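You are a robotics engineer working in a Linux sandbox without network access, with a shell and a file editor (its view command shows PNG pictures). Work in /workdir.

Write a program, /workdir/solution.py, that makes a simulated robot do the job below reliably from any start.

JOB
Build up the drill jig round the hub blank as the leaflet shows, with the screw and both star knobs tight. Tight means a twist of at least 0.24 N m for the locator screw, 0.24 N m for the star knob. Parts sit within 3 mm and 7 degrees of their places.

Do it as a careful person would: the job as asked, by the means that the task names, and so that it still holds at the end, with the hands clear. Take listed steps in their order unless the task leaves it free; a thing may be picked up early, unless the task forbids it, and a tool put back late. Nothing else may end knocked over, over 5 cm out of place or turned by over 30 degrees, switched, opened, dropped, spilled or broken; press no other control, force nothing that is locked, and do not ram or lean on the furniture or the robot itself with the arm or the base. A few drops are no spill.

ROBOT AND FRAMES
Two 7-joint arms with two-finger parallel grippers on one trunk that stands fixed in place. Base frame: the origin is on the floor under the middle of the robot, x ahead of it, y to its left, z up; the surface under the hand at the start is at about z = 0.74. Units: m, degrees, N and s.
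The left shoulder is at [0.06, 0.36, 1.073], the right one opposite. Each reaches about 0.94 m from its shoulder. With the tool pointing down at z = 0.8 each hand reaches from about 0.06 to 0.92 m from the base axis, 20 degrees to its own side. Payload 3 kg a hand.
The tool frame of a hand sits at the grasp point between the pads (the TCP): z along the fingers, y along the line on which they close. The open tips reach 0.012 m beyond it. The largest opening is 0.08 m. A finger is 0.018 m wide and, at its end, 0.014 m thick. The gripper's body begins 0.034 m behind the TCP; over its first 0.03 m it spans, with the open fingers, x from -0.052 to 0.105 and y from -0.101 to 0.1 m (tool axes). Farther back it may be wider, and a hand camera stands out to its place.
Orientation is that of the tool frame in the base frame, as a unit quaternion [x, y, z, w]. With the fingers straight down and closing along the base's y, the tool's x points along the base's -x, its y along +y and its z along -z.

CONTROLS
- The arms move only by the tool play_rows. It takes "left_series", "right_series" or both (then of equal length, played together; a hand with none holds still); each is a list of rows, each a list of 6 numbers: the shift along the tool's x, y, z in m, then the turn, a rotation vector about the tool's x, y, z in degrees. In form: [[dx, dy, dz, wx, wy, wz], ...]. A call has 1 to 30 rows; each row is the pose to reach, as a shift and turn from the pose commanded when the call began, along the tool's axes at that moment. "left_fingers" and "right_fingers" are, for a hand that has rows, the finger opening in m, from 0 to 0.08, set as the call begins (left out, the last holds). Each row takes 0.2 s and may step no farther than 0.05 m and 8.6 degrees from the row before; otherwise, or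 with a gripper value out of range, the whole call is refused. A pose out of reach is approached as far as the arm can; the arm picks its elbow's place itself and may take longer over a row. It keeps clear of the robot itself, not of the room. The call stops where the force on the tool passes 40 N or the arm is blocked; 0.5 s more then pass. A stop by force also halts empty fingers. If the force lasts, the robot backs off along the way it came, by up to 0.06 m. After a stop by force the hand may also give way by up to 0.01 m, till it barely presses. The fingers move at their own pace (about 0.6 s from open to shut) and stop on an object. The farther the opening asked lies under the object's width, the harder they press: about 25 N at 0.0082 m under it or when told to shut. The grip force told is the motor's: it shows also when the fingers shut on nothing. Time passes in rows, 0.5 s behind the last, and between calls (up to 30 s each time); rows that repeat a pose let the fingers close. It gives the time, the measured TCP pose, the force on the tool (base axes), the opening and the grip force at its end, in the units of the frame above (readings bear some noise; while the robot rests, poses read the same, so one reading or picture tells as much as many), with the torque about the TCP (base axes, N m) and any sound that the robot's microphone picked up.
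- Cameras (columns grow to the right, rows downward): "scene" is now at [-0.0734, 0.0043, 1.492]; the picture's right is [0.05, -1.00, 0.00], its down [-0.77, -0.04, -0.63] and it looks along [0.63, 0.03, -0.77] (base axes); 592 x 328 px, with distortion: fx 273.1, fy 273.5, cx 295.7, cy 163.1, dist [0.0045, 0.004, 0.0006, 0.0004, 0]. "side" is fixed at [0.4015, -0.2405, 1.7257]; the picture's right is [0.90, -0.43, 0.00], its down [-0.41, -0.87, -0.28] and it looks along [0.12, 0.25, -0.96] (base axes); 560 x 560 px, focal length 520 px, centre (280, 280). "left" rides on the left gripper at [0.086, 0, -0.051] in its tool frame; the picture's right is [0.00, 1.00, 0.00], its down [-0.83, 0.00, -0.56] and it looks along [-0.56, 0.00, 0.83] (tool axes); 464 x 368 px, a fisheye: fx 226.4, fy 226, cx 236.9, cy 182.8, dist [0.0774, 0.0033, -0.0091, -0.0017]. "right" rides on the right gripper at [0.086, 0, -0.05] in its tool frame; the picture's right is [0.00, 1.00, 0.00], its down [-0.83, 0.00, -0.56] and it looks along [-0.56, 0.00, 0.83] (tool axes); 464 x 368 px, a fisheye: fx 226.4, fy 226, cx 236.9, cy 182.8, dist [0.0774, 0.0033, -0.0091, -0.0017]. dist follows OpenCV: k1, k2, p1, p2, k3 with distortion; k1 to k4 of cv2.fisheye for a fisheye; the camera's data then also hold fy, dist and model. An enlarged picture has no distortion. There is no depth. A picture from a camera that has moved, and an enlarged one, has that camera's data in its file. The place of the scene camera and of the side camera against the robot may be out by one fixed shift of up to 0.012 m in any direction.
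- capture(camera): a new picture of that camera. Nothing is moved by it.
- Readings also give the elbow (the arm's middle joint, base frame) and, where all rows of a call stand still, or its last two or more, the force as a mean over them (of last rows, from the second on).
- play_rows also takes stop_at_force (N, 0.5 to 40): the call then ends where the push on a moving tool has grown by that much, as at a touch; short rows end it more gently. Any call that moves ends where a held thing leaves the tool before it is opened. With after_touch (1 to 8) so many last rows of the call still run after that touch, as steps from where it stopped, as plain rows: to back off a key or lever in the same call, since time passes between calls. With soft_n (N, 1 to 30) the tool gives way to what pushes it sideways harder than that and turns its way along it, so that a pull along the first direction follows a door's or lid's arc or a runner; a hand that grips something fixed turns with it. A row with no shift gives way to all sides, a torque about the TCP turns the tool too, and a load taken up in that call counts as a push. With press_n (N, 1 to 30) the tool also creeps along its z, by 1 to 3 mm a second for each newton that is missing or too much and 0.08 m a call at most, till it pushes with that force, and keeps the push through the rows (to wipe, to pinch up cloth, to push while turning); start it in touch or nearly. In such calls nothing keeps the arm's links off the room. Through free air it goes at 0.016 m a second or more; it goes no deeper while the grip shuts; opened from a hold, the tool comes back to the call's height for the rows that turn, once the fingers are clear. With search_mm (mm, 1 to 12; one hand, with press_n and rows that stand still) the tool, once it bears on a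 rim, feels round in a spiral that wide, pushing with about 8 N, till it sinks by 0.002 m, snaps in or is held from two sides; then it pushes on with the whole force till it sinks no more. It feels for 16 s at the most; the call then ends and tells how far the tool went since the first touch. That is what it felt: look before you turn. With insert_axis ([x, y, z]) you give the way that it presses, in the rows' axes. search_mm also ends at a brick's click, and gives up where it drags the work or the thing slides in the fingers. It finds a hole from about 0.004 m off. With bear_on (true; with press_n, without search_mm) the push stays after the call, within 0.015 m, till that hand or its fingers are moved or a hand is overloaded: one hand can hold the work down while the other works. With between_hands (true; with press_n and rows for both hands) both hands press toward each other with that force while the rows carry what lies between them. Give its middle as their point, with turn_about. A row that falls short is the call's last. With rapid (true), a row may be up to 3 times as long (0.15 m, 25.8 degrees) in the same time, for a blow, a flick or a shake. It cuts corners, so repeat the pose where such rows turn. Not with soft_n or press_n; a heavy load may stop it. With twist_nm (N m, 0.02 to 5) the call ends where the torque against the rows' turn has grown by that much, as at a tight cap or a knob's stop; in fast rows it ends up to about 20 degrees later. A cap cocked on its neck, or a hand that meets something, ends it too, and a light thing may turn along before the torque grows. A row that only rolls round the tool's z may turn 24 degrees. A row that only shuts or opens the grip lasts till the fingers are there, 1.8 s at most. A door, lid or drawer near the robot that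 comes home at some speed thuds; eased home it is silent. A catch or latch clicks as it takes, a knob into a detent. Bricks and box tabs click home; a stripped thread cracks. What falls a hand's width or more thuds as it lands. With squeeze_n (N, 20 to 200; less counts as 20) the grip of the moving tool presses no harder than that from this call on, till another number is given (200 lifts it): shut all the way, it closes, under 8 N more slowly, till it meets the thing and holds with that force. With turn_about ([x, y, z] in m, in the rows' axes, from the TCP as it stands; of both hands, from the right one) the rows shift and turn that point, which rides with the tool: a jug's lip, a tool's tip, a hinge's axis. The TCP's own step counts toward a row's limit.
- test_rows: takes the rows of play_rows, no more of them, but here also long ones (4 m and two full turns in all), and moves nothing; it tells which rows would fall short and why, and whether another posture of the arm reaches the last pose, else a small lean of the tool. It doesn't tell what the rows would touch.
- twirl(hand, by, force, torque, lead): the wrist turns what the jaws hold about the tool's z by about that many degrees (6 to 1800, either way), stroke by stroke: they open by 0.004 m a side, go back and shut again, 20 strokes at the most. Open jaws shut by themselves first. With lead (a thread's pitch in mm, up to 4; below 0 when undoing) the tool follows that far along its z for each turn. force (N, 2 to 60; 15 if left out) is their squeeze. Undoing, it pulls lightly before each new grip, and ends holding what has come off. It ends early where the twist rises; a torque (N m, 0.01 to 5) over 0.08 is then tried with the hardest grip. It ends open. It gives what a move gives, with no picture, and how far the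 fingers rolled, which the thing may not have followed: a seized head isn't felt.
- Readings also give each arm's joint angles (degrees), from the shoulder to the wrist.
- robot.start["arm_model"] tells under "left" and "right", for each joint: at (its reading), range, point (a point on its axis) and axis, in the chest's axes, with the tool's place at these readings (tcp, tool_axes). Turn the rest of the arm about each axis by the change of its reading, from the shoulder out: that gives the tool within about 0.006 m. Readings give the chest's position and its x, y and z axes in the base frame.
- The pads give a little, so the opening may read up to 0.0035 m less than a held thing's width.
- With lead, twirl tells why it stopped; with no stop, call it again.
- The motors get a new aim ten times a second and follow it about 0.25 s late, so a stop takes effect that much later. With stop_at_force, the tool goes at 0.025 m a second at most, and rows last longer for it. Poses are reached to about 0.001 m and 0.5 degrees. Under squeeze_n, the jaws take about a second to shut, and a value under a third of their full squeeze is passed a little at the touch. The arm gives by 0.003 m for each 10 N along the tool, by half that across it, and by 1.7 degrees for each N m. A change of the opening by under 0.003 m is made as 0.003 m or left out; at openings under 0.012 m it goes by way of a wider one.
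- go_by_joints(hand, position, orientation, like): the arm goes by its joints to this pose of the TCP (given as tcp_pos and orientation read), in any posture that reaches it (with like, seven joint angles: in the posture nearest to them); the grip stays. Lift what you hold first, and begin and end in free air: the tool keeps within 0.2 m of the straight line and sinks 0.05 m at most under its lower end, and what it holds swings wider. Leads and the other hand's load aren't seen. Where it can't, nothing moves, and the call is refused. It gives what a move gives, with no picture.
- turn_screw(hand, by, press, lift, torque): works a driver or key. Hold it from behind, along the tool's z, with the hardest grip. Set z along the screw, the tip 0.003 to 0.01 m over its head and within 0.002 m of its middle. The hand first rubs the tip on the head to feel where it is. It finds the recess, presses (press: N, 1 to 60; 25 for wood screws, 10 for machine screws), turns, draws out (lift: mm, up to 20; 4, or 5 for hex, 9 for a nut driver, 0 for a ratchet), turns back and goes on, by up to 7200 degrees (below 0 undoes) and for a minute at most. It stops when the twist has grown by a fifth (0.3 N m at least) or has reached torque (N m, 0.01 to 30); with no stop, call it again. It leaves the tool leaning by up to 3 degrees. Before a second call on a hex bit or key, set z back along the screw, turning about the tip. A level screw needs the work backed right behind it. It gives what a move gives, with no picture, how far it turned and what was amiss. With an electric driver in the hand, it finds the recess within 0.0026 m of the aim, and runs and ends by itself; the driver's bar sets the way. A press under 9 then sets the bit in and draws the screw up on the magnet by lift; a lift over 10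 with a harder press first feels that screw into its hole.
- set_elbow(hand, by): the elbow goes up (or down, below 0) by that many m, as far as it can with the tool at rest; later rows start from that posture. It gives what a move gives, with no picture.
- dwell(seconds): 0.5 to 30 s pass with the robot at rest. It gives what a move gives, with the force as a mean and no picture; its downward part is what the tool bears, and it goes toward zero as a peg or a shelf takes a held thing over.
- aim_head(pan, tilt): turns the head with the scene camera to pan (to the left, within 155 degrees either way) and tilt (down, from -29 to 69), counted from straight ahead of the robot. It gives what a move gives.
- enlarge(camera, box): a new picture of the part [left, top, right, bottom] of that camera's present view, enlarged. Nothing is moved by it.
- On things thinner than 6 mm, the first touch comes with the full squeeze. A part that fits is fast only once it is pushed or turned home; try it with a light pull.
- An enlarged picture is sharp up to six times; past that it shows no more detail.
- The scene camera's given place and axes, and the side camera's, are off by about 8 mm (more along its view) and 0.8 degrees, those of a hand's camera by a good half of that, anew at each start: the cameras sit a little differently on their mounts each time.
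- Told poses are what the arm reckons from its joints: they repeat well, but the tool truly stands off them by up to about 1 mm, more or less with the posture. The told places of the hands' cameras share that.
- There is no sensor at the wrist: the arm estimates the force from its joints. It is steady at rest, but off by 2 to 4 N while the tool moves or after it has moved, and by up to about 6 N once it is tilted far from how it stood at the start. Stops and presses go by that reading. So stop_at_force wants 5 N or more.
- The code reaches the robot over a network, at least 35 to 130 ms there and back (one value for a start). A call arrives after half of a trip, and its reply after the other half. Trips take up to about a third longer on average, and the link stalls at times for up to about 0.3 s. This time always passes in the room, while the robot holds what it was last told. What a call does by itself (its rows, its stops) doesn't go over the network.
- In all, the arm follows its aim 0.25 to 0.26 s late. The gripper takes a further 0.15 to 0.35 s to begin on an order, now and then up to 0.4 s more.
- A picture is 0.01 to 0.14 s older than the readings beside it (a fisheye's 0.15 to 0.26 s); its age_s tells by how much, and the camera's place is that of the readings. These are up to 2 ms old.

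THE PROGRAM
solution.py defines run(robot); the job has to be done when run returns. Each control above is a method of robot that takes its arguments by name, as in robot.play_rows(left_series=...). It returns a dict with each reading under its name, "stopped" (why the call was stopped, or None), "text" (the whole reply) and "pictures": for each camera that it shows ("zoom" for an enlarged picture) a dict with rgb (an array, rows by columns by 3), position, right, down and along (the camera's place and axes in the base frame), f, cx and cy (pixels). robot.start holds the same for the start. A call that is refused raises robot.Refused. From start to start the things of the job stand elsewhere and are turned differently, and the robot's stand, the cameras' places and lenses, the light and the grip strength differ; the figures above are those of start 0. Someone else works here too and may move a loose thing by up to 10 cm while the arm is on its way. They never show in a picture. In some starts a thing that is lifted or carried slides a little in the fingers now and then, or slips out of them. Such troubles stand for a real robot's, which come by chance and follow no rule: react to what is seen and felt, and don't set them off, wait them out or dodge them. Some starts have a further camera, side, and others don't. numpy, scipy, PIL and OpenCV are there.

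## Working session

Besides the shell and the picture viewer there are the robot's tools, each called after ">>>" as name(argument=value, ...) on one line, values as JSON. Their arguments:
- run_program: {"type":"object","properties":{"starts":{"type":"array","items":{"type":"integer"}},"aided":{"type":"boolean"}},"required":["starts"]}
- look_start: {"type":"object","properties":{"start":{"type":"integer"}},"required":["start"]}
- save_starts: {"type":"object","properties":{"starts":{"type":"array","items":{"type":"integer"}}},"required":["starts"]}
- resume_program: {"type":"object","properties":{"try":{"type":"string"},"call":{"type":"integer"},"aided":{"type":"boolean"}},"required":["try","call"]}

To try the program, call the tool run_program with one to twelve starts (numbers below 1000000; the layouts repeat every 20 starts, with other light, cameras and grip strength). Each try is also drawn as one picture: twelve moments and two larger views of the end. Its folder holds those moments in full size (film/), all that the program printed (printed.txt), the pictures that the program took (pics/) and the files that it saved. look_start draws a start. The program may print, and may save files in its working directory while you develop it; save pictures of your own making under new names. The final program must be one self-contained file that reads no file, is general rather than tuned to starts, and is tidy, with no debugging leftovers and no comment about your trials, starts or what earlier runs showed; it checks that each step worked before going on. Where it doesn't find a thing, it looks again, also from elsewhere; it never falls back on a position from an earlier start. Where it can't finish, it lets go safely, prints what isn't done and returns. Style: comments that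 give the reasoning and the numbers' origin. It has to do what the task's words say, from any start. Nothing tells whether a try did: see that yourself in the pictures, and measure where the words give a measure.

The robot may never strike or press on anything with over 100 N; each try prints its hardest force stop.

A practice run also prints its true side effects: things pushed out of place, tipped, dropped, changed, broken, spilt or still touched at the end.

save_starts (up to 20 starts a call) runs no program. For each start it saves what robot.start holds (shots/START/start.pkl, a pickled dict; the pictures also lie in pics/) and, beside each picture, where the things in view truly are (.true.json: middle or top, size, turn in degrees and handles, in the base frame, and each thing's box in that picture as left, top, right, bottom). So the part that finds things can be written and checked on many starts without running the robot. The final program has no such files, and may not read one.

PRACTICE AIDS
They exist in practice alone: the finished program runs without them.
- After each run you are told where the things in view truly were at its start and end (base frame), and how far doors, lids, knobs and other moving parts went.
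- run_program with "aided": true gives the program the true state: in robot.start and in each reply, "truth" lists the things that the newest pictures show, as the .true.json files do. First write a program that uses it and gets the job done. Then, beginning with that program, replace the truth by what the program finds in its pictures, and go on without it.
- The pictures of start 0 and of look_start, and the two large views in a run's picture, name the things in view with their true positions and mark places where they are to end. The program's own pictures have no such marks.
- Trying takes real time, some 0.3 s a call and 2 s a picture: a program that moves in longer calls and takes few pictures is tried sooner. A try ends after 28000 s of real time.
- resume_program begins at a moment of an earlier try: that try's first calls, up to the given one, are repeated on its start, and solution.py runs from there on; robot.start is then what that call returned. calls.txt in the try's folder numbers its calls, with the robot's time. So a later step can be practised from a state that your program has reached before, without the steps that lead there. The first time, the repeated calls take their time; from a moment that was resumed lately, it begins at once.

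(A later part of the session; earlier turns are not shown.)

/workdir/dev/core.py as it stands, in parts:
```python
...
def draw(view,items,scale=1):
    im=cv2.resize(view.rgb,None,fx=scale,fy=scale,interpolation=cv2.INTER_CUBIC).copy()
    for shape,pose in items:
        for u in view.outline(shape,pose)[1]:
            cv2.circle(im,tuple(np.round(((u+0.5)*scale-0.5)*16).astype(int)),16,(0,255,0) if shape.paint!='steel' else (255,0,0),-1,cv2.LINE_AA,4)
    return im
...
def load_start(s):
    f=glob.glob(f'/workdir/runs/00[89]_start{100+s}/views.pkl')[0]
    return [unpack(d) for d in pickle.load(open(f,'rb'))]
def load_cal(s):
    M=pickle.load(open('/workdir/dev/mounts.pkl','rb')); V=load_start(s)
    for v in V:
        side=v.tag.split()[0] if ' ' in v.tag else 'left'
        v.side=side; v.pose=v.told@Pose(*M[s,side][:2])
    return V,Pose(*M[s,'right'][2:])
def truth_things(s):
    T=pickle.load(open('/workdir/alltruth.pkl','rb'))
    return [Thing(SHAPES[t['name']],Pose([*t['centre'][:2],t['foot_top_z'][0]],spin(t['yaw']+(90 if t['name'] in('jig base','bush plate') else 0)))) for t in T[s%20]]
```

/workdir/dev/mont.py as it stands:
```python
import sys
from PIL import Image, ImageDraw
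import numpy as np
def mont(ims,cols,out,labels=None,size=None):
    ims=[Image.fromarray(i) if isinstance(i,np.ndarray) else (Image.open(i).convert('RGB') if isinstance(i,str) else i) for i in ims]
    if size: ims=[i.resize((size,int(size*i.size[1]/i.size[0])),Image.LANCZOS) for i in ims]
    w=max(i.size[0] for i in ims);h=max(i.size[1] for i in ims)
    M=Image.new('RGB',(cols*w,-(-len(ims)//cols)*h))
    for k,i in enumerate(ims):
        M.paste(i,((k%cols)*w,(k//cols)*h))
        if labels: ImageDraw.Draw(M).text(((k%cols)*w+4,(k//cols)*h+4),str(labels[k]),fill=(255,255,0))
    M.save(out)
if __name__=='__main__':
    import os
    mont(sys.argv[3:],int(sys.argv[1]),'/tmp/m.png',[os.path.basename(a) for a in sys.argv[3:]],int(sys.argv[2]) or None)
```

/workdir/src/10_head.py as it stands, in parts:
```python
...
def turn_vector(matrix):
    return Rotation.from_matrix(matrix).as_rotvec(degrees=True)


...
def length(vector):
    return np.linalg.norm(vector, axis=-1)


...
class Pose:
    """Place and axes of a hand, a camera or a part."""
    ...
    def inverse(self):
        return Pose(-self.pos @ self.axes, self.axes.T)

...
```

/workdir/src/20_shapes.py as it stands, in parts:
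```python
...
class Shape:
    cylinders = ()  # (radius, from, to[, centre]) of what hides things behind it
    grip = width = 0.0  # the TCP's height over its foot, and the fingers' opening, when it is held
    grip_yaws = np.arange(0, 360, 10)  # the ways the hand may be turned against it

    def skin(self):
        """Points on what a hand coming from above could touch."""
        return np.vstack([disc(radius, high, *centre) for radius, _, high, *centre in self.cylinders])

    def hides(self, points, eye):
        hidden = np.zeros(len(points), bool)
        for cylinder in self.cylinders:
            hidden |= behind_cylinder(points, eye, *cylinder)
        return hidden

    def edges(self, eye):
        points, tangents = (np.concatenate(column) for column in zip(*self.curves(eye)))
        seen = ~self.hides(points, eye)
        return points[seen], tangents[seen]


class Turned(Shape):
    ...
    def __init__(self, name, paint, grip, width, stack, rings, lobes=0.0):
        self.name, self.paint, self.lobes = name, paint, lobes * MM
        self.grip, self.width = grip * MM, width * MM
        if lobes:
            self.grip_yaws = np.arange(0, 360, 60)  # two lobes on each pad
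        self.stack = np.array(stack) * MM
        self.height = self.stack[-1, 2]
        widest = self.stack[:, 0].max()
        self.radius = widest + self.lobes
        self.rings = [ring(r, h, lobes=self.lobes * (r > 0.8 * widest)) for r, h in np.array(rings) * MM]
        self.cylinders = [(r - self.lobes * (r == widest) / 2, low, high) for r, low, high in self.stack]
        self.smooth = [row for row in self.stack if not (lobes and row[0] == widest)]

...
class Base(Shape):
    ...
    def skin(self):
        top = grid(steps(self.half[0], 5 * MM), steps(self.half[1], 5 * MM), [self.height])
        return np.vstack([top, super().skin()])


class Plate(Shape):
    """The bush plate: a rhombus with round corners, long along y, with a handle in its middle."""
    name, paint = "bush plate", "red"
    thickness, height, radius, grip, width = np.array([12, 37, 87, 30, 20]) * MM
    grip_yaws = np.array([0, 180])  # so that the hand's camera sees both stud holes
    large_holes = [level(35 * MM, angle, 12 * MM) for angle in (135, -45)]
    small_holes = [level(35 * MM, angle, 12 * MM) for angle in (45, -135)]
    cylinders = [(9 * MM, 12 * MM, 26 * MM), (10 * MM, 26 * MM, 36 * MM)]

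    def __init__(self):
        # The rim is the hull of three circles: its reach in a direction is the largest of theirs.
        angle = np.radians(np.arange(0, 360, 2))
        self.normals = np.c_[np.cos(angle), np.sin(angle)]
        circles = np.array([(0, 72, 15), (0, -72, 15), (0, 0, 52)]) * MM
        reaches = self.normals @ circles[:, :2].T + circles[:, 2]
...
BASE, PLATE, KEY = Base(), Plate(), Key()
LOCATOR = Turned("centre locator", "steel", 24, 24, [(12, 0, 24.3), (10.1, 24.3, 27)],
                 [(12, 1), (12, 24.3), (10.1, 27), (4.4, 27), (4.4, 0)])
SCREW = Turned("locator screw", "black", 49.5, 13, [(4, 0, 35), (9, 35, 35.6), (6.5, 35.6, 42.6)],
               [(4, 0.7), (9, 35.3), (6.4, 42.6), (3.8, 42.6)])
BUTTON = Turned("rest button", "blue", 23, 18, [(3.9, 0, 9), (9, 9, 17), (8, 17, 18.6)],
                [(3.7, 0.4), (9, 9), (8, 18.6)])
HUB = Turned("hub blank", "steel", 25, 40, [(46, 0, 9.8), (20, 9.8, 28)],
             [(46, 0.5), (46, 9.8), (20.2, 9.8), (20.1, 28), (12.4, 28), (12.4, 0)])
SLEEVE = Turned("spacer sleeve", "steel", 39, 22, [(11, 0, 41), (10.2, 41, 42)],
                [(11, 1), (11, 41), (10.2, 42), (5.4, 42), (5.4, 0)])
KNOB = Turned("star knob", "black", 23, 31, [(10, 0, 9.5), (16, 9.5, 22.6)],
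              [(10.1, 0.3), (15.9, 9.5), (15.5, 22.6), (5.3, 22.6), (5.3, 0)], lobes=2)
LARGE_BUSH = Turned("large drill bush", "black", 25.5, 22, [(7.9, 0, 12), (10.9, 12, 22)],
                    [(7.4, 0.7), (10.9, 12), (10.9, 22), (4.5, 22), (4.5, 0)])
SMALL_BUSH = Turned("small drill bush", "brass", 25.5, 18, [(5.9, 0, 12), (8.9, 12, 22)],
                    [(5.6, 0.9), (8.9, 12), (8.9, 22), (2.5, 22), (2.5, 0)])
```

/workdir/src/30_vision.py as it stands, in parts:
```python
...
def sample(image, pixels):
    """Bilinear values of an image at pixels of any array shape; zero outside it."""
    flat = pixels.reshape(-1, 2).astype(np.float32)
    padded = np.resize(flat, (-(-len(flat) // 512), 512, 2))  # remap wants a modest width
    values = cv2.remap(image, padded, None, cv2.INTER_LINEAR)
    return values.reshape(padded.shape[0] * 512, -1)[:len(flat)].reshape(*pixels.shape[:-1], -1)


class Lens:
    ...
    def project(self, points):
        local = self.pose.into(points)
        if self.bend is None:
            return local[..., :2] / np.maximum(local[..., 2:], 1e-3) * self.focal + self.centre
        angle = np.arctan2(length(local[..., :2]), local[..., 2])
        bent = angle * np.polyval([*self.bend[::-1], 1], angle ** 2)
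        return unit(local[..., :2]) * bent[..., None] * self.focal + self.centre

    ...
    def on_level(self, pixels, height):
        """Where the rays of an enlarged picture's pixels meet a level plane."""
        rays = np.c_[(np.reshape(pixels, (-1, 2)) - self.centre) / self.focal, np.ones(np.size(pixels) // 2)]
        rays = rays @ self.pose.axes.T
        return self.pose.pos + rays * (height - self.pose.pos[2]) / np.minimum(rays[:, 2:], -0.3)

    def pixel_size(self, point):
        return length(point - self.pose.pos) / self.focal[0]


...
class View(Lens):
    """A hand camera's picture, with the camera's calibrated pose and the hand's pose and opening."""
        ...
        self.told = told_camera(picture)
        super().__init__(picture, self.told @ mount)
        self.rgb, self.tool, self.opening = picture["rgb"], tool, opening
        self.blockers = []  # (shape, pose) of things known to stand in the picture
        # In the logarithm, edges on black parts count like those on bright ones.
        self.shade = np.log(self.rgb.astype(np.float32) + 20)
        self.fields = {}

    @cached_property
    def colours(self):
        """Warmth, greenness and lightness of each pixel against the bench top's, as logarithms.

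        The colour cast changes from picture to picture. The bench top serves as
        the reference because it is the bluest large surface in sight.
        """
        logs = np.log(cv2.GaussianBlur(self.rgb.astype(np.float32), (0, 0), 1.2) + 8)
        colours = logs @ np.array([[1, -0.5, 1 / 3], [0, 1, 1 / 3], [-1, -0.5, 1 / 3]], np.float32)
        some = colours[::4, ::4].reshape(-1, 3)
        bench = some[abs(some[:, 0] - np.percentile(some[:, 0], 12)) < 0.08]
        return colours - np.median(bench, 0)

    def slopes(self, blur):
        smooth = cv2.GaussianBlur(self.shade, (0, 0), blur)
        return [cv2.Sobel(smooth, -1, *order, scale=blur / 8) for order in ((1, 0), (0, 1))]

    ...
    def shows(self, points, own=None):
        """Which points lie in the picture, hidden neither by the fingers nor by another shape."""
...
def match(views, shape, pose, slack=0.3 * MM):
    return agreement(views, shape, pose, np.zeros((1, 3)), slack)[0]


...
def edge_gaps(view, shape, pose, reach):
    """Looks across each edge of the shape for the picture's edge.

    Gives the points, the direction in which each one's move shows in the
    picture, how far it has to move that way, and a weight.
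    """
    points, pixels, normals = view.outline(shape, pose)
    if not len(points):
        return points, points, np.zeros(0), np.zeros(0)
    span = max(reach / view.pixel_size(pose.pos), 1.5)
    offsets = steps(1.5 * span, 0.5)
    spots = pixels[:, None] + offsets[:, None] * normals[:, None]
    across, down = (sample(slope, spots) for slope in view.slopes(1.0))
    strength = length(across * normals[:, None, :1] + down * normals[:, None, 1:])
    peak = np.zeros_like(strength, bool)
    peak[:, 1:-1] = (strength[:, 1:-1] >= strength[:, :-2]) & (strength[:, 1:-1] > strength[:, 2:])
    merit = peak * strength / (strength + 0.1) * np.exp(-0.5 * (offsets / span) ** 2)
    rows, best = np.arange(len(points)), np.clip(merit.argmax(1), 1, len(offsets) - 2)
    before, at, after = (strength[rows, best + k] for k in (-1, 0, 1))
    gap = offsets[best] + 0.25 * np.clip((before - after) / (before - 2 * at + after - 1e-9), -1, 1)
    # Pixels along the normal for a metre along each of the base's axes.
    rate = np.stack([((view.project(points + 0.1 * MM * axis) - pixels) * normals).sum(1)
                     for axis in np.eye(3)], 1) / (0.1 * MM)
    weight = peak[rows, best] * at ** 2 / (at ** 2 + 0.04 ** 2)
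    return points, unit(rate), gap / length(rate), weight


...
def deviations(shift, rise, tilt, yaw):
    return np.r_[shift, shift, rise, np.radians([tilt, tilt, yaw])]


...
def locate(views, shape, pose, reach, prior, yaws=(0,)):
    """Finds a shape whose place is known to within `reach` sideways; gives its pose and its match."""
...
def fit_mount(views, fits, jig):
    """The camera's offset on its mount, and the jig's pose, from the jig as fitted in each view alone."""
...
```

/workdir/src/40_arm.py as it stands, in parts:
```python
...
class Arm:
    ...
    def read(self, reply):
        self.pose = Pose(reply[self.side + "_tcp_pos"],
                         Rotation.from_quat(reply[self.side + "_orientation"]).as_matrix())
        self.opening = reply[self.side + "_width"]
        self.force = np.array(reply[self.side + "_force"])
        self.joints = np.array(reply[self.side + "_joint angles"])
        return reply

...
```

```bash
cd /workdir && cat > src/50_bench.py <<'E'
# ---------------------------------------------------------------------------
# What is where on the bench
# ---------------------------------------------------------------------------

# Ranges of warmth, greenness and lightness against the bench top (see View.colours).
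PAINTS = {
    "bench": ((-0.1, -0.06, -1.2), (0.06, 0.06, 0.6)),
    "steel": ((0.09, -0.06, -0.25), (0.36, 0.07, 9)),
    "black": ((0.04, -0.1, -9), (0.36, 0.04, -0.2)),
    "blue": ((-9, -0.1, -9), (-0.18, 0.1, 9)),
    "brass": ((0.5, 0.15, -9), (9, 9, 9)),
    "red": ((0.5, -9, -9), (9, -0.18, 9)),
    "yellow": ((0.8, 0.3, -9), (9, 9, 9)),
    "green": ((-9, 0.12, -9), (0.5, 9, 9)),
    "wood": ((0.45, -0.1, -9), (1.4, 0.22, 9)),
}


def painted(colours, paint):
    low, high = PAINTS[paint]
    return ((colours > low) & (colours < high)).all(-1)


def blobs(views, paint, height, smallest, largest):
    """Places, at this height, of the patches of a paint whose width lies between the bounds."""
    places = []
    for view in views:
        mask = cv2.morphologyEx(painted(view.colours, paint).astype(np.uint8), cv2.MORPH_OPEN, np.ones((3, 3)))
        _, _, stats, centres = cv2.connectedComponentsWithStats(mask)
        for stat, place in zip(stats[1:], view.on_level(centres[1:], TABLE + height)):
            width = np.sqrt(stat[cv2.CC_STAT_AREA] * 4 / np.pi) * view.pixel_size(place)
            if smallest < width < largest and all(length(place - other) > smallest / 2 for other in places):
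                places.append(place)
    return places


def paint_share(views, shape, pose):
    """How much of the shape's top has its paint, in the view that shows most of it."""
    points = pose.out(shape.skin())
    shares = [painted(sample(view.colours, view.project(points)), shape.paint)[view.shows(points)].sum()
              for view in views]
    return max(shares) / len(points)


def sightings(views, shape, wanted=lambda place: True):
    """All the places at which the shape seems to stand, as (match, pose)."""
    found = []
    for place in filter(wanted, blobs(views, shape.paint, 0.6 * shape.height, 0.8 * shape.radius, 4.5 * shape.radius)):
        pose = Pose([*place[:2], TABLE])
        seeing = [view for view in views if view.shows(pose.out([UP * 0, UP * shape.height])).all()]
        if not seeing:
            continue
        pose, fit = locate(seeing, shape, pose, 12 * MM, deviations(5 * MM, 2 * MM, 0.01, 10), shape.search_yaws)
        found.append((match(seeing, shape, pose, 0.7 * MM), pose, paint_share(seeing, shape, pose), len(seeing)))
    return found
E
python3 - <<'E'
import re
s=open('/workdir/src/20_shapes.py').read()
s=s.replace("""    grip_yaws = np.arange(0, 360, 10)  # the ways the hand may be turned against it
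""","""    grip_yaws = np.arange(0, 360, 10)  # the ways the hand may be turned against it
    search_yaws = (0,)  # the turns at which it looks different
""")
s=s.replace("""            self.grip_yaws = np.arange(0, 360, 60)  # two lobes on each pad
""","""            self.grip_yaws = np.arange(0, 360, 60)  # two lobes on each pad
            self.search_yaws = np.arange(0, 60, 10)
""")
s=s.replace("""    grip_yaws = np.array([0, 180])  # so that the hand's camera sees both stud holes
""","""    grip_yaws = np.array([0, 180])  # so that the hand's camera sees both stud holes
    search_yaws = np.arange(0, 180, 4)
""")
s=s.replace("""    grip_yaws = np.array([0, 180])
    cylinders = [(3.3""","""    grip_yaws = np.array([0, 180])
    search_yaws = np.arange(0, 180, 6)
    cylinders = [(3.3""")
open('/workdir/src/20_shapes.py','w').write(s)
E
cat > /tmp/a.py <<'E'
exec(open('/workdir/dev/core.py').read())
import time
for s in map(int,sys.argv[1:]):
    V,jig=load_cal(s)
    S=[v for v in V if 'survey' in v.tag]
    TT=truth_things(s)
    print('layout',s)
    for sh in (LOCATOR,SCREW,BUTTON,HUB,SLEEVE,KNOB,LARGE_BUSH,SMALL_BUSH,PLATE):
        t=time.time()
        F=sightings(S,sh,lambda p:-0.33<p[0]-jig.pos[0]<0.22 and -0.46<p[1]-jig.pos[1]<0.37)
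        out=[]
        for t_ in TT:
            if t_.shape is sh:
                near=[f for f in F if length((f[1].pos-t_.pose.pos)[:2])<0.004]
                if near:
                    f=max(near,key=lambda f:f[0]); out.append(f'{f[0]:.2f}/{f[2]:.2f}/{f[3]} dz{(f[1].pos[2]-t_.pose.pos[2])/MM:.1f}')
                else: out.append(f'MISS {t_.pose.pos}')
        bad=sorted([f for f in F if all(length((f[1].pos-t_.pose.pos)[:2])>=0.004 for t_ in TT if t_.shape is sh)],key=lambda f:-f[0])
        def nm(f):
            t_=min(TT,key=lambda t_:length((f[1].pos-t_.pose.pos)[:2])); return t_.shape.name[:8] if length((f[1].pos-t_.pose.pos)[:2])<0.02 else str((f[1].pos-jig.pos)[:2].round(2))
        print(f'  {sh.name[:12]:12} {time.time()-t:.1f}s n={len(F)}',out,'| bad',[f'{f[0]:.2f}/{f[2]:.2f}/{f[3]} {nm(f)}' for f in bad[:2]])
E
python3 /tmp/a.py 0 1 12
```

```text
layout 0
  centre locat 8.6s n=43 ['0.59/0.79/7 dz-0.5'] | bad ['0.47/0.44/9 large dr', '0.47/0.18/8 large dr']
  locator scre 34.7s n=177 ['0.59/0.94/4 dz-0.6'] | bad ['0.41/0.65/3 spacer s', '0.40/0.70/2 spacer s']
  rest button  1.4s n=8 ['0.69/0.96/7 dz-1.3', '0.72/1.00/2 dz-0.5', '0.77/1.00/4 dz0.7'] | bad []
  hub blank    5.1s n=22 ['0.61/0.88/7 dz-1.7'] | bad ['0.14/0.85/6 [0.21 0.  ]', '0.13/0.47/5 [-0.09  0.23]']
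  spacer sleev 7.8s n=43 ['0.74/0.78/2 dz-0.2', '0.68/0.78/5 dz-0.5'] | bad ['0.48/0.60/4 bush pla', '0.46/0.58/3 bush pla']
  star knob    19.7s n=72 ['0.70/0.98/5 dz-0.7', '0.68/1.00/5 dz-1.0'] | bad ['0.27/0.56/9 large dr', '0.26/0.86/10 large dr']
  large drill  31.8s n=152 ['0.62/0.91/9 dz-1.0', '0.63/1.00/10 dz-0.6'] | bad ['0.51/0.30/6 centre l', '0.50/0.30/7 centre l']
  small drill  1.0s n=6 ['0.87/0.92/3 dz-0.4', '0.76/0.93/4 dz-0.6'] | bad ['0.06/0.33/8 [-0.03 -0.14]']
  bush plate   0.8s n=1 ['0.89/0.82/3 dz-2.3'] | bad []
layout 1
  centre locat 6.2s n=43 ['0.63/0.71/4 dz-0.8'] | bad ['0.54/0.07/5 large dr', '0.39/0.52/4 bush pla']
  locator scre 21.2s n=168 ['0.72/0.96/4 dz1.9'] | bad ['0.31/0.47/5 spacer s', '0.31/0.52/5 spacer s']
  rest button  0.6s n=4 ['0.72/1.00/7 dz0.9', '0.58/1.00/7 dz-0.9', '0.73/1.00/7 dz0.3'] | bad []
  hub blank    3.3s n=23 ['0.62/0.87/6 dz0.4'] | bad ['0.20/0.20/4 star kno', '0.14/0.46/4 [-0.23 -0.21]']
  spacer sleev 4.5s n=42 ['0.61/0.84/6 dz-0.9', '0.68/0.78/5 dz0.0'] | bad ['0.51/0.56/4 bush pla', '0.50/0.56/4 bush pla']
  star knob    14.3s n=77 ['0.69/0.99/5 dz-0.1', '0.66/0.98/4 dz-0.7'] | bad ['0.25/0.55/8 large dr', '0.24/0.71/4 large dr']
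  large drill  17.3s n=139 ['0.69/0.88/8 dz-1.0', '0.66/0.94/4 dz-0.7'] | bad ['0.46/0.42/4 centre l', '0.45/0.42/4 centre l']
  small drill  0.5s n=4 ['0.73/0.82/7 dz-0.6', '0.61/0.80/5 dz-0.8'] | bad []
  bush plate   4.4s n=4 ['0.92/0.83/4 dz-0.3'] | bad ['0.22/0.61/5 [-0.19  0.09]', '0.15/0.57/6 [ 0.21 -0.13]']
layout 12
  centre locat 6.9s n=53 ['0.59/0.79/7 dz-1.1'] | bad ['0.63/0.48/4 large dr', '0.34/0.43/4 bush pla']
  locator scre 25.5s n=187 ['0.77/0.85/4 dz-0.2'] | bad ['0.35/0.47/5 spacer s', '0.35/0.47/5 spacer s']
  rest button  1.9s n=13 ['0.75/0.69/8 dz-1.0', '0.29/0.95/8 dz2.3', '0.56/1.00/6 dz0.8'] | bad []
  hub blank    3.3s n=22 ['0.67/0.86/5 dz-0.6'] | bad ['0.18/0.13/5 star kno', '0.15/0.13/4 [ 0.11 -0.45]']
  spacer sleev 5.7s n=50 ['0.71/0.78/5 dz-0.8', '0.68/0.77/5 dz0.4'] | bad ['0.46/0.50/4 bush pla', '0.35/0.48/4 bush pla']
  star knob    16.4s n=88 ['0.68/1.00/7 dz-0.1', '0.72/0.98/4 dz0.2'] | bad ['0.27/0.58/8 large dr', '0.25/0.54/8 large dr']
  large drill  19.9s n=154 ['0.68/0.86/8 dz-0.7', '0.79/0.92/4 dz0.3'] | bad ['0.50/0.54/7 centre l', '0.48/0.57/7 centre l']
  small drill  0.4s n=2 ['0.64/0.89/10 dz-0.6', '0.68/1.00/5 dz-1.2'] | bad []
  bush plate   2.7s n=3 ['0.89/0.82/3 dz-1.7'] | bad ['0.17/0.77/4 [-0.19  0.14]', '0.15/0.57/4 [ 0.18 -0.15]']
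```

```bash
cd /workdir && python3 - <<'E'
s=open('/workdir/src/30_vision.py').read()
s=s.replace("""    def slopes(self, blur):
        smooth""","""    @cached_property
    def fine_slopes(self):
        return self.slopes(1.0)

    def slopes(self, blur):
        smooth""")
s=s.replace("for slope in view.slopes(1.0))","for slope in view.fine_slopes)")
open('/workdir/src/30_vision.py','w').write(s)
s=open('/workdir/src/50_bench.py').read()
a=s.index('def paint_share'); 
s=s[:a]+'''def paint_share(views, shape, pose):
    """How much of what the views show of the shape's top has its paint."""
    points = pose.out(shape.skin())
    hits = [painted(sample(view.colours, view.project(points)), shape.paint)[view.shows(points, shape)]
            for view in views]
    return np.concatenate(hits).sum() / max(sum(map(len, hits)), 10)


def sightings(views, shape, wanted=lambda place: True):
    """All the places at which the shape seems to stand, as (match, pose)."""
    found = []
    for place in filter(wanted, blobs(views, shape.paint, 0.6 * shape.height, 0.8 * shape.radius, 4.5 * shape.radius)):
        pose = Pose([*place[:2], TABLE])
        seeing = [view for view in views if view.shows(pose.out([UP * 0, UP * shape.height])).all()]
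        seeing = sorted(seeing, key=lambda view: view.pixel_size(place))[:4]
        if not seeing:
            continue
        first = paint_share(seeing, shape, pose)
        if first < 0.12:
            continue
        pose, fit = locate(seeing, shape, pose, 12 * MM, deviations(5 * MM, 2 * MM, 0.01, 10), shape.search_yaws)
        found.append((match(seeing, shape, pose, 0.7 * MM), pose, paint_share(seeing, shape, pose), first))
    return found
'''
open('/workdir/src/50_bench.py','w').write(s)
E
cat > /tmp/a.py <<'E'
exec(open('/workdir/dev/core.py').read())
import time
R=[]
for s in map(int,sys.argv[2:]):
    V,jig=load_cal(s)
    S=[v for v in V if 'survey' in v.tag]
    TT=truth_things(s)
    for sh in (LOCATOR,SCREW,BUTTON,HUB,SLEEVE,KNOB,LARGE_BUSH,SMALL_BUSH,PLATE):
        t=time.time()
        F=sightings(S,sh,lambda p:-0.33<p[0]-jig.pos[0]<0.22 and -0.46<p[1]-jig.pos[1]<0.37)
        t=time.time()-t
        def nm(f):
            t_=min(TT,key=lambda t_:length((f[1].pos-t_.pose.pos)[:2])); d=length((f[1].pos-t_.pose.pos)[:2])
            return (t_.shape.name if d<0.02 else 'none',d,TT.index(t_),(f[1].pos-jig.pos).round(3))
        R.append((s,sh.name,t,[(f[0],f[2],f[3],*nm(f)) for f in F]))
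pickle.dump(R,open(sys.argv[1],'wb'))
E
cat > /tmp/b.py <<'E'
import pickle,numpy as np
R=pickle.load(open('/tmp/r0.pkl','rb'))+pickle.load(open('/tmp/r1.pkl','rb'))
N={'rest button':3,'spacer sleeve':2,'star knob':2,'large drill bush':2,'small drill bush':2}
for name in dict.fromkeys(r[1] for r in R):
    good=[];bad=[]
    for s,n,t,F in R:
        if n!=name: continue
        best={}
        for f in F:
            if f[3]==name and f[4]<0.004:
                if f[5] not in best or f[0]*f[1]>best[f[5]][0]*best[f[5]][1]: best[f[5]]=(*f[:3],s)
            elif f[3]!=name: bad.append((*f[:3],s,f[3],f[6]))
        if len(best)!=N.get(name,1): print('MISS',s,name)
        good+=best.values()
    print(name,'time',np.mean([r[2] for r in R if r[1]==name]).round(1),'first min',min(g[2] for g in good).round(2))
    print('   good',[f'{g[0]:.2f}*{g[1]:.2f}@{g[3]}' for g in sorted(good,key=lambda g:g[0]*g[1])[:5]])
    print('   bad',[f'{g[0]:.2f}*{g[1]:.2f}@{g[3]} {g[4][:8]}' for g in sorted(bad,key=lambda g:-g[0]*g[1])[:3]])
    print('   none',[f'{g[0]:.2f}*{g[1]:.2f}@{g[3]} {g[5]}' for g in sorted([b for b in bad if b[4]=='none'],key=lambda g:-g[0]*g[1])[:3]])
E
export OMP_NUM_THREADS=1; (python3 /tmp/a.py /tmp/r0.pkl 0 1 2 3 4 5 6 7 8 9 &  python3 /tmp/a.py /tmp/r1.pkl 10 11 12 13 14 15 16 17 18 19; wait); python3 /tmp/b.py
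```

```text
MISS 3 centre locator
centre locator time 2.9 first min 0.29
   good ['0.63*0.41@12', '0.62*0.54@14', '0.50*0.67@5', '0.60*0.62@10', '0.63*0.61@11']
   bad ['0.54*0.48@9 bush pla', '0.53*0.48@9 bush pla', '0.39*0.54@0 bush pla']
   none ['0.30*0.62@15 [ 0.064 -0.439 -0.001]', '0.29*0.63@3 [ 0.066 -0.434 -0.   ]', '0.18*1.00@11 [ 0.171 -0.422  0.002]']
locator screw time 4.8 first min 0.13
   good ['0.56*0.82@3', '0.65*0.77@5', '0.65*0.77@7', '0.65*0.78@13', '0.66*0.79@15']
   bad ['0.57*0.52@2 spacer s', '0.57*0.51@2 spacer s', '0.56*0.51@2 spacer s']
   none ['0.31*0.70@16 [ 0.161 -0.228  0.005]', '0.30*0.68@16 [ 0.168 -0.226  0.001]', '0.28*0.70@19 [ 0.165 -0.071 -0.001]']
rest button time 0.3 first min 0.33
   good ['0.35*0.87@12', '0.56*0.71@18', '0.56*0.89@3', '0.68*0.76@5', '0.65*0.80@5']
   bad []
   none []
MISS 3 hub blank
hub blank time 1.6 first min 0.67
   good ['0.54*0.83@5', '0.58*0.84@16', '0.61*0.81@14', '0.66*0.75@7', '0.68*0.75@12']
   bad ['0.19*0.77@4 jig base', '0.20*0.75@10 jig base', '0.19*0.77@16 jig base']
   none ['0.14*0.80@7 [ 0.199 -0.122  0.001]', '0.11*0.98@5 [ 0.195 -0.447  0.003]', '0.11*0.97@13 [ 0.202 -0.452 -0.001]']
spacer sleeve time 1.9 first min 0.13
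   good ['0.39*0.61@3', '0.69*0.49@14', '0.57*0.67@13', '0.67*0.59@14', '0.68*0.61@7']
   bad ['0.55*0.54@2 bush pla', '0.55*0.53@15 bush pla', '0.55*0.53@15 bush pla']
   none ['0.28*0.92@0 [-0.186 -0.154 -0.001]', '0.27*0.87@9 [-0.19  -0.138  0.   ]', '0.25*0.90@9 [-0.198 -0.178 -0.   ]']
star knob time 4.5 first min 0.56
   good ['0.58*0.85@15', '0.52*0.95@5', '0.64*0.78@11', '0.64*0.78@18', '0.66*0.76@19']
   bad ['0.29*0.81@0 large dr', '0.32*0.72@4 large dr', '0.31*0.72@4 large dr']
   none ['0.10*0.84@4 [-0.303  0.141  0.001]', '0.11*0.74@4 [-0.302  0.211  0.001]', '0.11*0.54@11 [-0.301  0.153 -0.   ]']
large drill bush time 4.3 first min 0.28
   good ['0.56*0.63@14', '0.53*0.82@3', '0.61*0.71@3', '0.66*0.68@10', '0.65*0.69@18']
   bad ['0.53*0.75@0 hub blan', '0.52*0.74@0 hub blan', '0.52*0.74@0 hub blan']
   none ['0.15*0.62@9 [-0.202 -0.177 -0.003]', '0.12*0.73@4 [-0.219 -0.136 -0.002]', '0.16*0.51@17 [-0.106 -0.267  0.001]']
small drill bush time 0.3 first min 0.33
   good ['0.52*0.51@5', '0.76*0.47@11', '0.77*0.52@8', '0.81*0.53@2', '0.78*0.56@11']
   bad ['0.04*0.24@19 none', '0.03*0.25@2 none', '0.25*0.03@10 none']
   none ['0.04*0.24@19 [-0.122 -0.27  -0.   ]', '0.03*0.25@2 [-0.166 -0.244 -0.   ]', '0.25*0.03@10 [ 0.066 -0.201  0.002]']
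bush plate time 2.3 first min 0.71
   good ['0.54*0.79@3', '0.77*0.82@5', '0.89*0.78@12', '0.86*0.82@15', '0.88*0.81@13']
   bad ['0.25*0.59@1 none', '0.20*0.72@7 none', '0.19*0.73@15 none']
   none ['0.25*0.59@1 [-0.189  0.086  0.   ]', '0.20*0.72@7 [-0.239  0.209  0.   ]', '0.19*0.73@15 [-0.189  0.175  0.001]']
```

```bash
cd /workdir && cat > /tmp/c.py <<'E'
exec(open('/workdir/dev/core.py').read())
s=int(sys.argv[1])
V,jig=load_cal(s)
S=[v for v in V if 'survey' in v.tag]
TT=truth_things(s)
print(jig.pos,[ (t.shape.name,t.pose.pos) for t in TT if t.shape in(BASE,HUB,LOCATOR)])
M=pickle.load(open('dev/mounts.pkl','rb'))
print(M[s,'left'][2],M[s,'right'][2])
mont([draw(v,TT) for v in S],4,'/tmp/m.png',[v.tag for v in S],420)
E
python3 /tmp/c.py 3; cat runs/008_start103/log.txt | cut -c1-200 | tail -30
```

```text
[0.6344 0.0608 0.7398] [('jig base', array([0.635, 0.06 , 0.74 ])), ('centre locator', array([0.632, 0.309, 0.74 ])), ('hub blank', array([0.725, 0.213, 0.74 ]))]
[0.6332 0.0608 0.7389] [0.6344 0.0608 0.7398]
[ 0.1123  0.2192 -0.3   ] [0.1128 0.0199 0.0359]
[ 0.1    0.541 -0.4  ] [-0.0992  0.0573 -0.0015]
[ 0.041 -0.2   -0.1  ] [-0.17    0.1917 -0.0929]
[-0.7 -0.1  0.5] [-0.2038 -0.1315  0.1878]
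[-0.3  0.1  0.2] [0.2701 0.1923 0.2851]
[-0.3 -0.1  0.2] [-0.089  -0.3322 -0.2689]
None [ 0.7 -0.3 -0.5] [ 0.      0.1146 -0.1146]
None [0.2 0.3 0.5] [-0.1146  0.1146 -0.3438]
None [ 0.1 -0.6  0.3] [-0.1146 -0.2292  0.2292]
None [-0.4 -0.2 -0.7] [ 0.2292  0.     -0.1146]
None [ 0.1  0.3 -0.6] [ 0.1146 -0.1146  0.    ]
None [ 0.3 -0.1 -0.1] [ 0.     -0.1146 -0.1146]
[ 0.3123 -0.2192 -0.6   ] [-0.2456 -0.0731  0.1898]
[-0.1    0.059 -0.4  ] [ 0.1986  0.1147 -0.0978]
[ 0.041 -0.3    0.   ] [ 0.0811 -0.1404 -0.2689]
[0.2 0.5 0.3] [-0.3691  0.1973  0.2817]
[ 0.2 -0.2  0.4] [0.2381 0.254  0.0332]
[-0.2  0.1 -0.2] [-0.3023 -0.1996  0.1285]
None [-0.2  0.1 -0.2] [ 0.     -0.1146 -0.3438]
None [ 0.   0.1 -0.7] [ 0.2292 -0.1146  0.    ]
None [-0.7 -0.2 -0.2] [ 0.2292 -0.2292 -0.1146]
None [-0.6  0.5 -0.3] [-0.1146  0.     -0.1146]
None [-0.6 -0.2  0. ] [-0.1146 -0.1146 -0.1146]
None [ 0.1 -0.9  0.3] [ 0.      0.     -0.1146]
93.07472634315491 {'play_rows': [27, 50.704707860946655], 'enlarge': [25, 42.16088604927063]}
```

View /tmp/m.png

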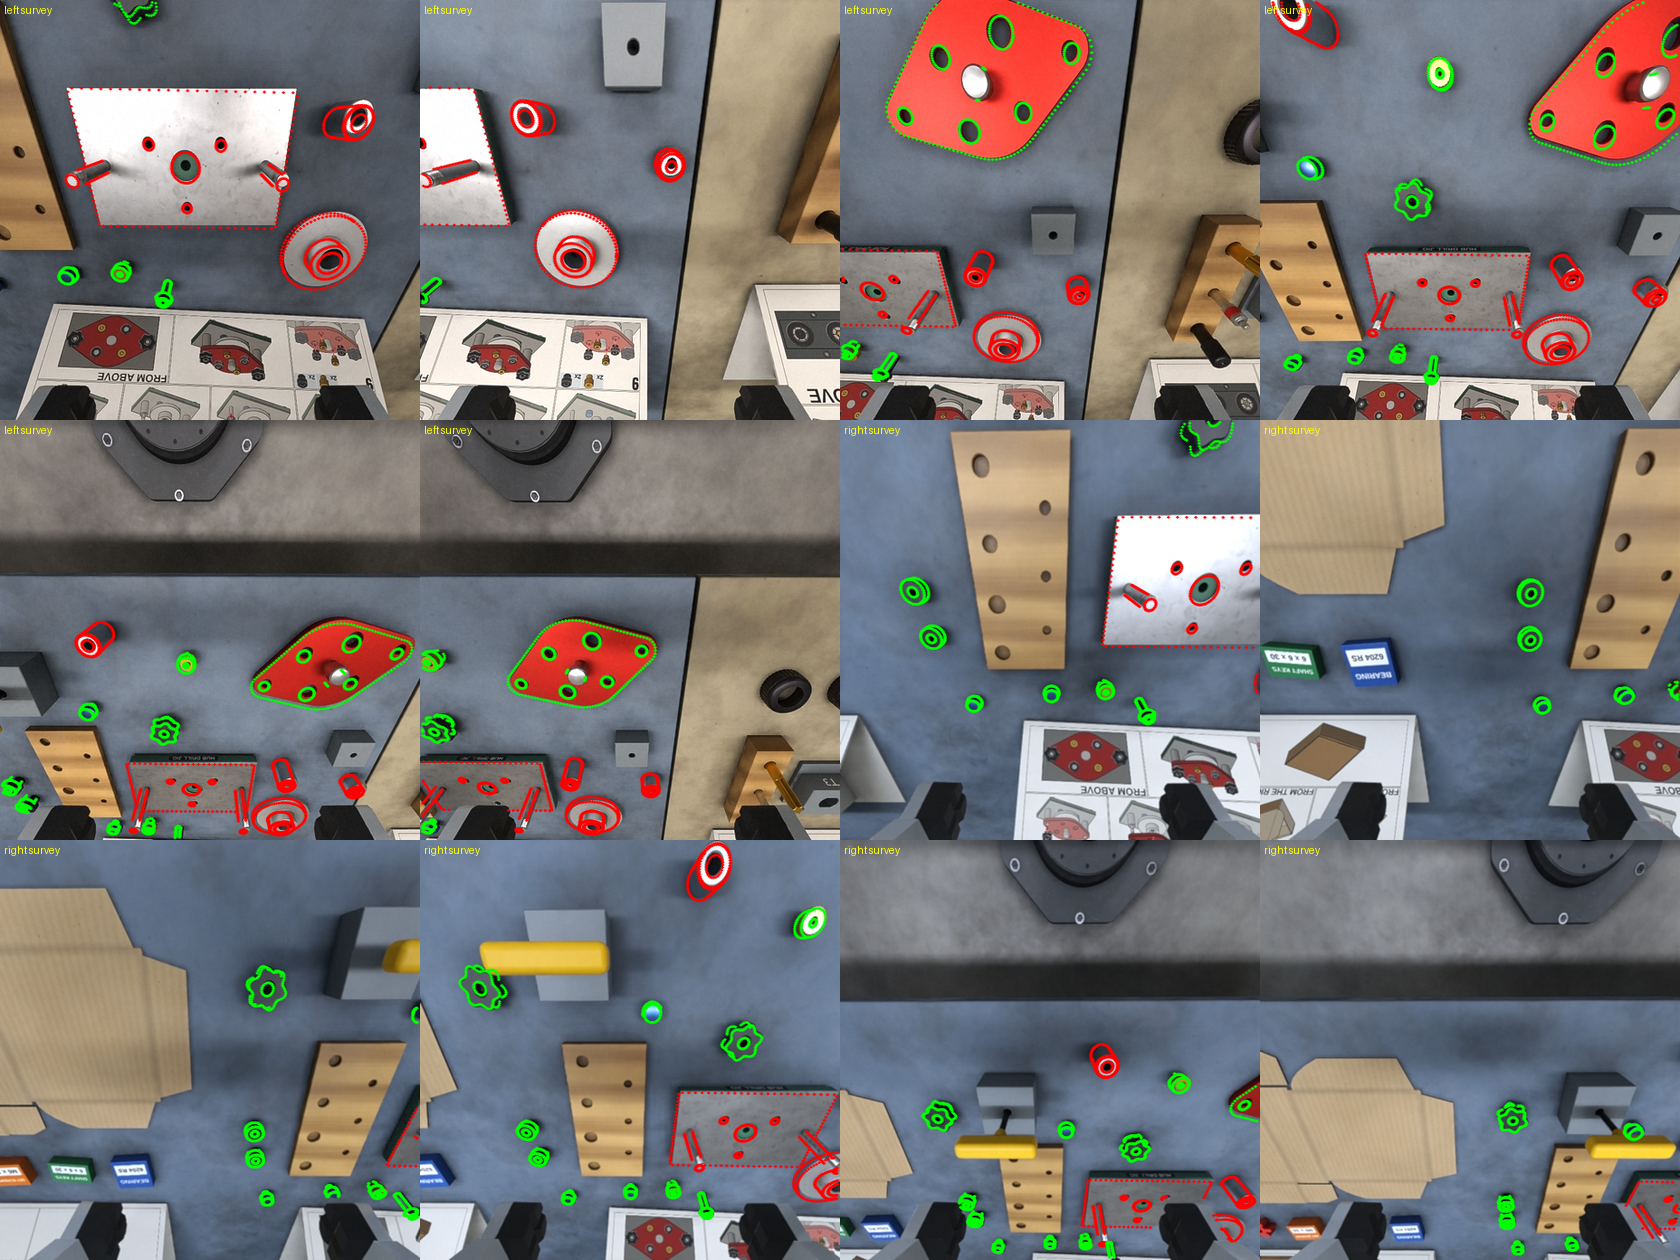

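```bash
cd /workdir && cat > /tmp/c.py <<'E'
exec(open('/workdir/dev/core.py').read())
M=pickle.load(open('dev/mounts.pkl','rb'))
for s in range(20):
    print(s,[( (M[s,k][0]/MM).round(1),turn_vector(M[s,k][1]).round(2)) for k in('left','right')])
s=3
V=load_start(s)
C=[v for v in V if v.tag=='left cal']
jig=Pose([0.635,0.06,0.74])
fits=[]
for v in C:
    v.pose=v.told
    p,f=locate([v],BASE,jig,0.02,deviations(.01,.008,.5,3)); fits.append(p); print(p.pos,p.yaw,p.tilt,f)
mount,j,e=fit_mount(C,fits,jig); print(mount.pos/MM,turn_vector(mount.axes),j.pos,e/MM)
for v in C: v.pose=v.told@mount
print([match([v],BASE,j) for v in C])
mont([draw(v,[(BASE,j)]) for v in C],3,'/tmp/m.png',None,460)
S=[v for v in V if v.tag=='left survey']
for v in S: print(v.focal,v.centre,v.told.pos,v.tool.pos, (v.tool.inverse()@v.told).pos/MM, turn_vector((v.tool.inverse()@v.told).axes))
E
python3 /tmp/c.py
```

```text
0 [(array([-4.7, -1.2, -3.4]), array([-0.  , -0.02,  0.31])), (array([-1.6,  1.7, 13.7]), array([-0.46, -0.  , -0.75]))]
1 [(array([ 2.7, -1.8,  5.5]), array([0.09, 0.14, 0.56])), (array([ 0.5,  3.2, -1.8]), array([0.15, 0.08, 0.2 ]))]
2 [(array([-0.8,  1.6,  0.1]), array([0.29, 0.07, 0.68])), (array([-2. ,  3.3, -3.7]), array([-0.04,  0.04, -0.72]))]
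3 [(array([ 1.2, -1.3, 10.6]), array([-0.13,  0.64, -0.89])), (array([-3.7,  3.4, -1.6]), array([-0.17, -0.38, -0.89]))]
4 [(array([ 7.8, -3. , -0.2]), array([ 0.02, -0.06, -0.47])), (array([-0.5, -0.1, -3.5]), array([-0.11,  0.97,  0.05]))]
5 [(array([ 0.2, -0.2, -0.6]), array([ 0.32, -0.3 ,  0.51])), (array([-3.4, -4.9,  6.6]), array([ 0.87,  0.43, -0.58]))]
6 [(array([ 1.4, -3.5,  1.2]), array([ 0.32, -0.31,  0.14])), (array([ 4.4,  4.6, -5.4]), array([0.09, 0.24, 0.03]))]
7 [(array([1.1, 4.5, 9.4]), array([ 0.51,  0.21, -0.17])), (array([-1.9, -3.5, -5.3]), array([ 0.05, -0.04,  0.4 ]))]
8 [(array([-3.6,  1.8, -4.7]), array([ 0.76, -0.1 ,  0.17])), (array([-1.9, -1.7, -3.4]), array([-0.21,  0.21,  0.2 ]))]
9 [(array([ 1.6,  2. , -3.1]), array([ 0.14, -0.42, -0.41])), (array([-0.1,  1.4,  5.3]), array([-0.48,  0.24,  0.09]))]
10 [(array([-1.3,  1.5,  0.8]), array([ 0.18, -0.13, -0.28])), (array([-2.4,  0.6, -8.5]), array([0.17, 0.21, 0.01]))]
11 [(array([-1.2, -0.7,  3.5]), array([-0.23,  0.12,  0.15])), (array([-4.9, -2.2, -3.9]), array([0.15, 0.18, 0.12]))]
12 [(array([-1.2, -2.1, -8.6]), array([-0.34, -0.22, -0.27])), (array([-0.4,  0.1, -2.3]), array([-0.39, -0.03,  0.16]))]
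13 [(array([ 0.1, -1.9,  4.6]), array([-0.01, -0.13, -0.56])), (array([ 0.3, -0.9, -2.2]), array([ 0.45,  0.08, -0.45]))]
14 [(array([ 2.1,  3.5, -2.7]), array([0.01, 0.43, 0.53])), (array([0.5, 2.4, 8.5]), array([ 0.27, -0.17, -0.  ]))]
15 [(array([1.6, 2.7, 1.8]), array([-0.2 , -0.33,  0.3 ])), (array([0.9, 2.1, 1.2]), array([ 0.19, -0.48, -0.22]))]
16 [(array([ 2.5, -2.9, 11.9]), array([-0.24, -0.04,  0.45])), (array([-3.8,  5.9,  6.8]), array([ 0.07,  0.17, -0.07]))]
17 [(array([-4.2,  0.5, -3.4]), array([ 0.05,  0.06, -0.  ])), (array([ 0.2, -0.3,  4.5]), array([ 0.33, -0.51, -0.22]))]
18 [(array([-1. ,  0.3,  2.8]), array([ 0.36,  0.28, -0.08])), (array([ 3.3, -5.9,  2.6]), array([-0.12, -0.21, -0.33]))]
19 [(array([-4.9,  4.6, -8.5]), array([-0.14,  0.11,  0.13])), (array([-4.4, -3.3,  3. ]), array([ 0.19,  0.18, -0.03]))]
[0.6292 0.057  0.748 ] -0.16914787515025737 0.11176706431771992 0.8941522322270479
[0.6287 0.0646 0.7481] -0.2017075181162432 0.5689459175437094 0.892034567915556
[0.6368 0.0651 0.7483] -0.14509706131019345 0.4676396971550753 0.9160164896151518
[0.6311 0.0688 0.7456] -0.3758468828340247 0.4121762074631102 0.857501513879054
[0.6295 0.0621 0.7496] -0.2054751191082165 0.5374076095124866 0.9396882743850601
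[0.6271 0.0611 0.7478] -0.1843818821355483 0.28389896262039893 0.8349530567496414
[ 1.1046 -1.3028 10.5684] [-0.1274  0.6448 -0.8748] [0.6332 0.0608 0.7389] 0.20816698218977728
[np.float64(0.8835440492303951), np.float64(0.8629783672711773), np.float64(0.886789065239551), np.float64(0.8066714896685726), np.float64(0.9287064748743409), np.float64(0.8214702303340466)]
[277.6 277.6] [231.6 321.9] [0.5949 0.0802 1.02  ] [0.6817 0.0797 0.9695] [ 86.9017   0.3263 -50.3263] [-26.7209 -26.7193  87.1473]
[277.6 277.6] [231.6 321.9] [0.5945 0.2712 1.0207] [0.6812 0.2703 0.9705] [ 86.8038   0.2793 -50.0277] [-26.8203 -26.6429  86.9766]
[277.6 277.6] [231.6 321.9] [0.4541 0.2692 1.0204] [0.5411 0.2694 0.9703] [ 86.7992   0.0471 -50.4474] [-26.7048 -26.5218  87.0911]
[277.6 277.6] [231.6 321.9] [0.4539 0.0801 1.0197] [0.5406 0.0798 0.9693] [ 86.7006   0.3282 -50.3987] [-26.684  -26.7211  87.0151]
[277.6 277.6] [231.6 321.9] [0.3146 0.0806 1.0201] [0.4011 0.0803 0.9694] [ 86.3984   0.4016 -50.8722] [-26.6934 -26.6443  87.1353]
[277.6 277.6] [231.6 321.9] [0.3145 0.2702 1.0205] [0.4013 0.2699 0.9699] [ 86.6991   0.1265 -50.7735] [-26.7126 -26.5611  87.0491]
```

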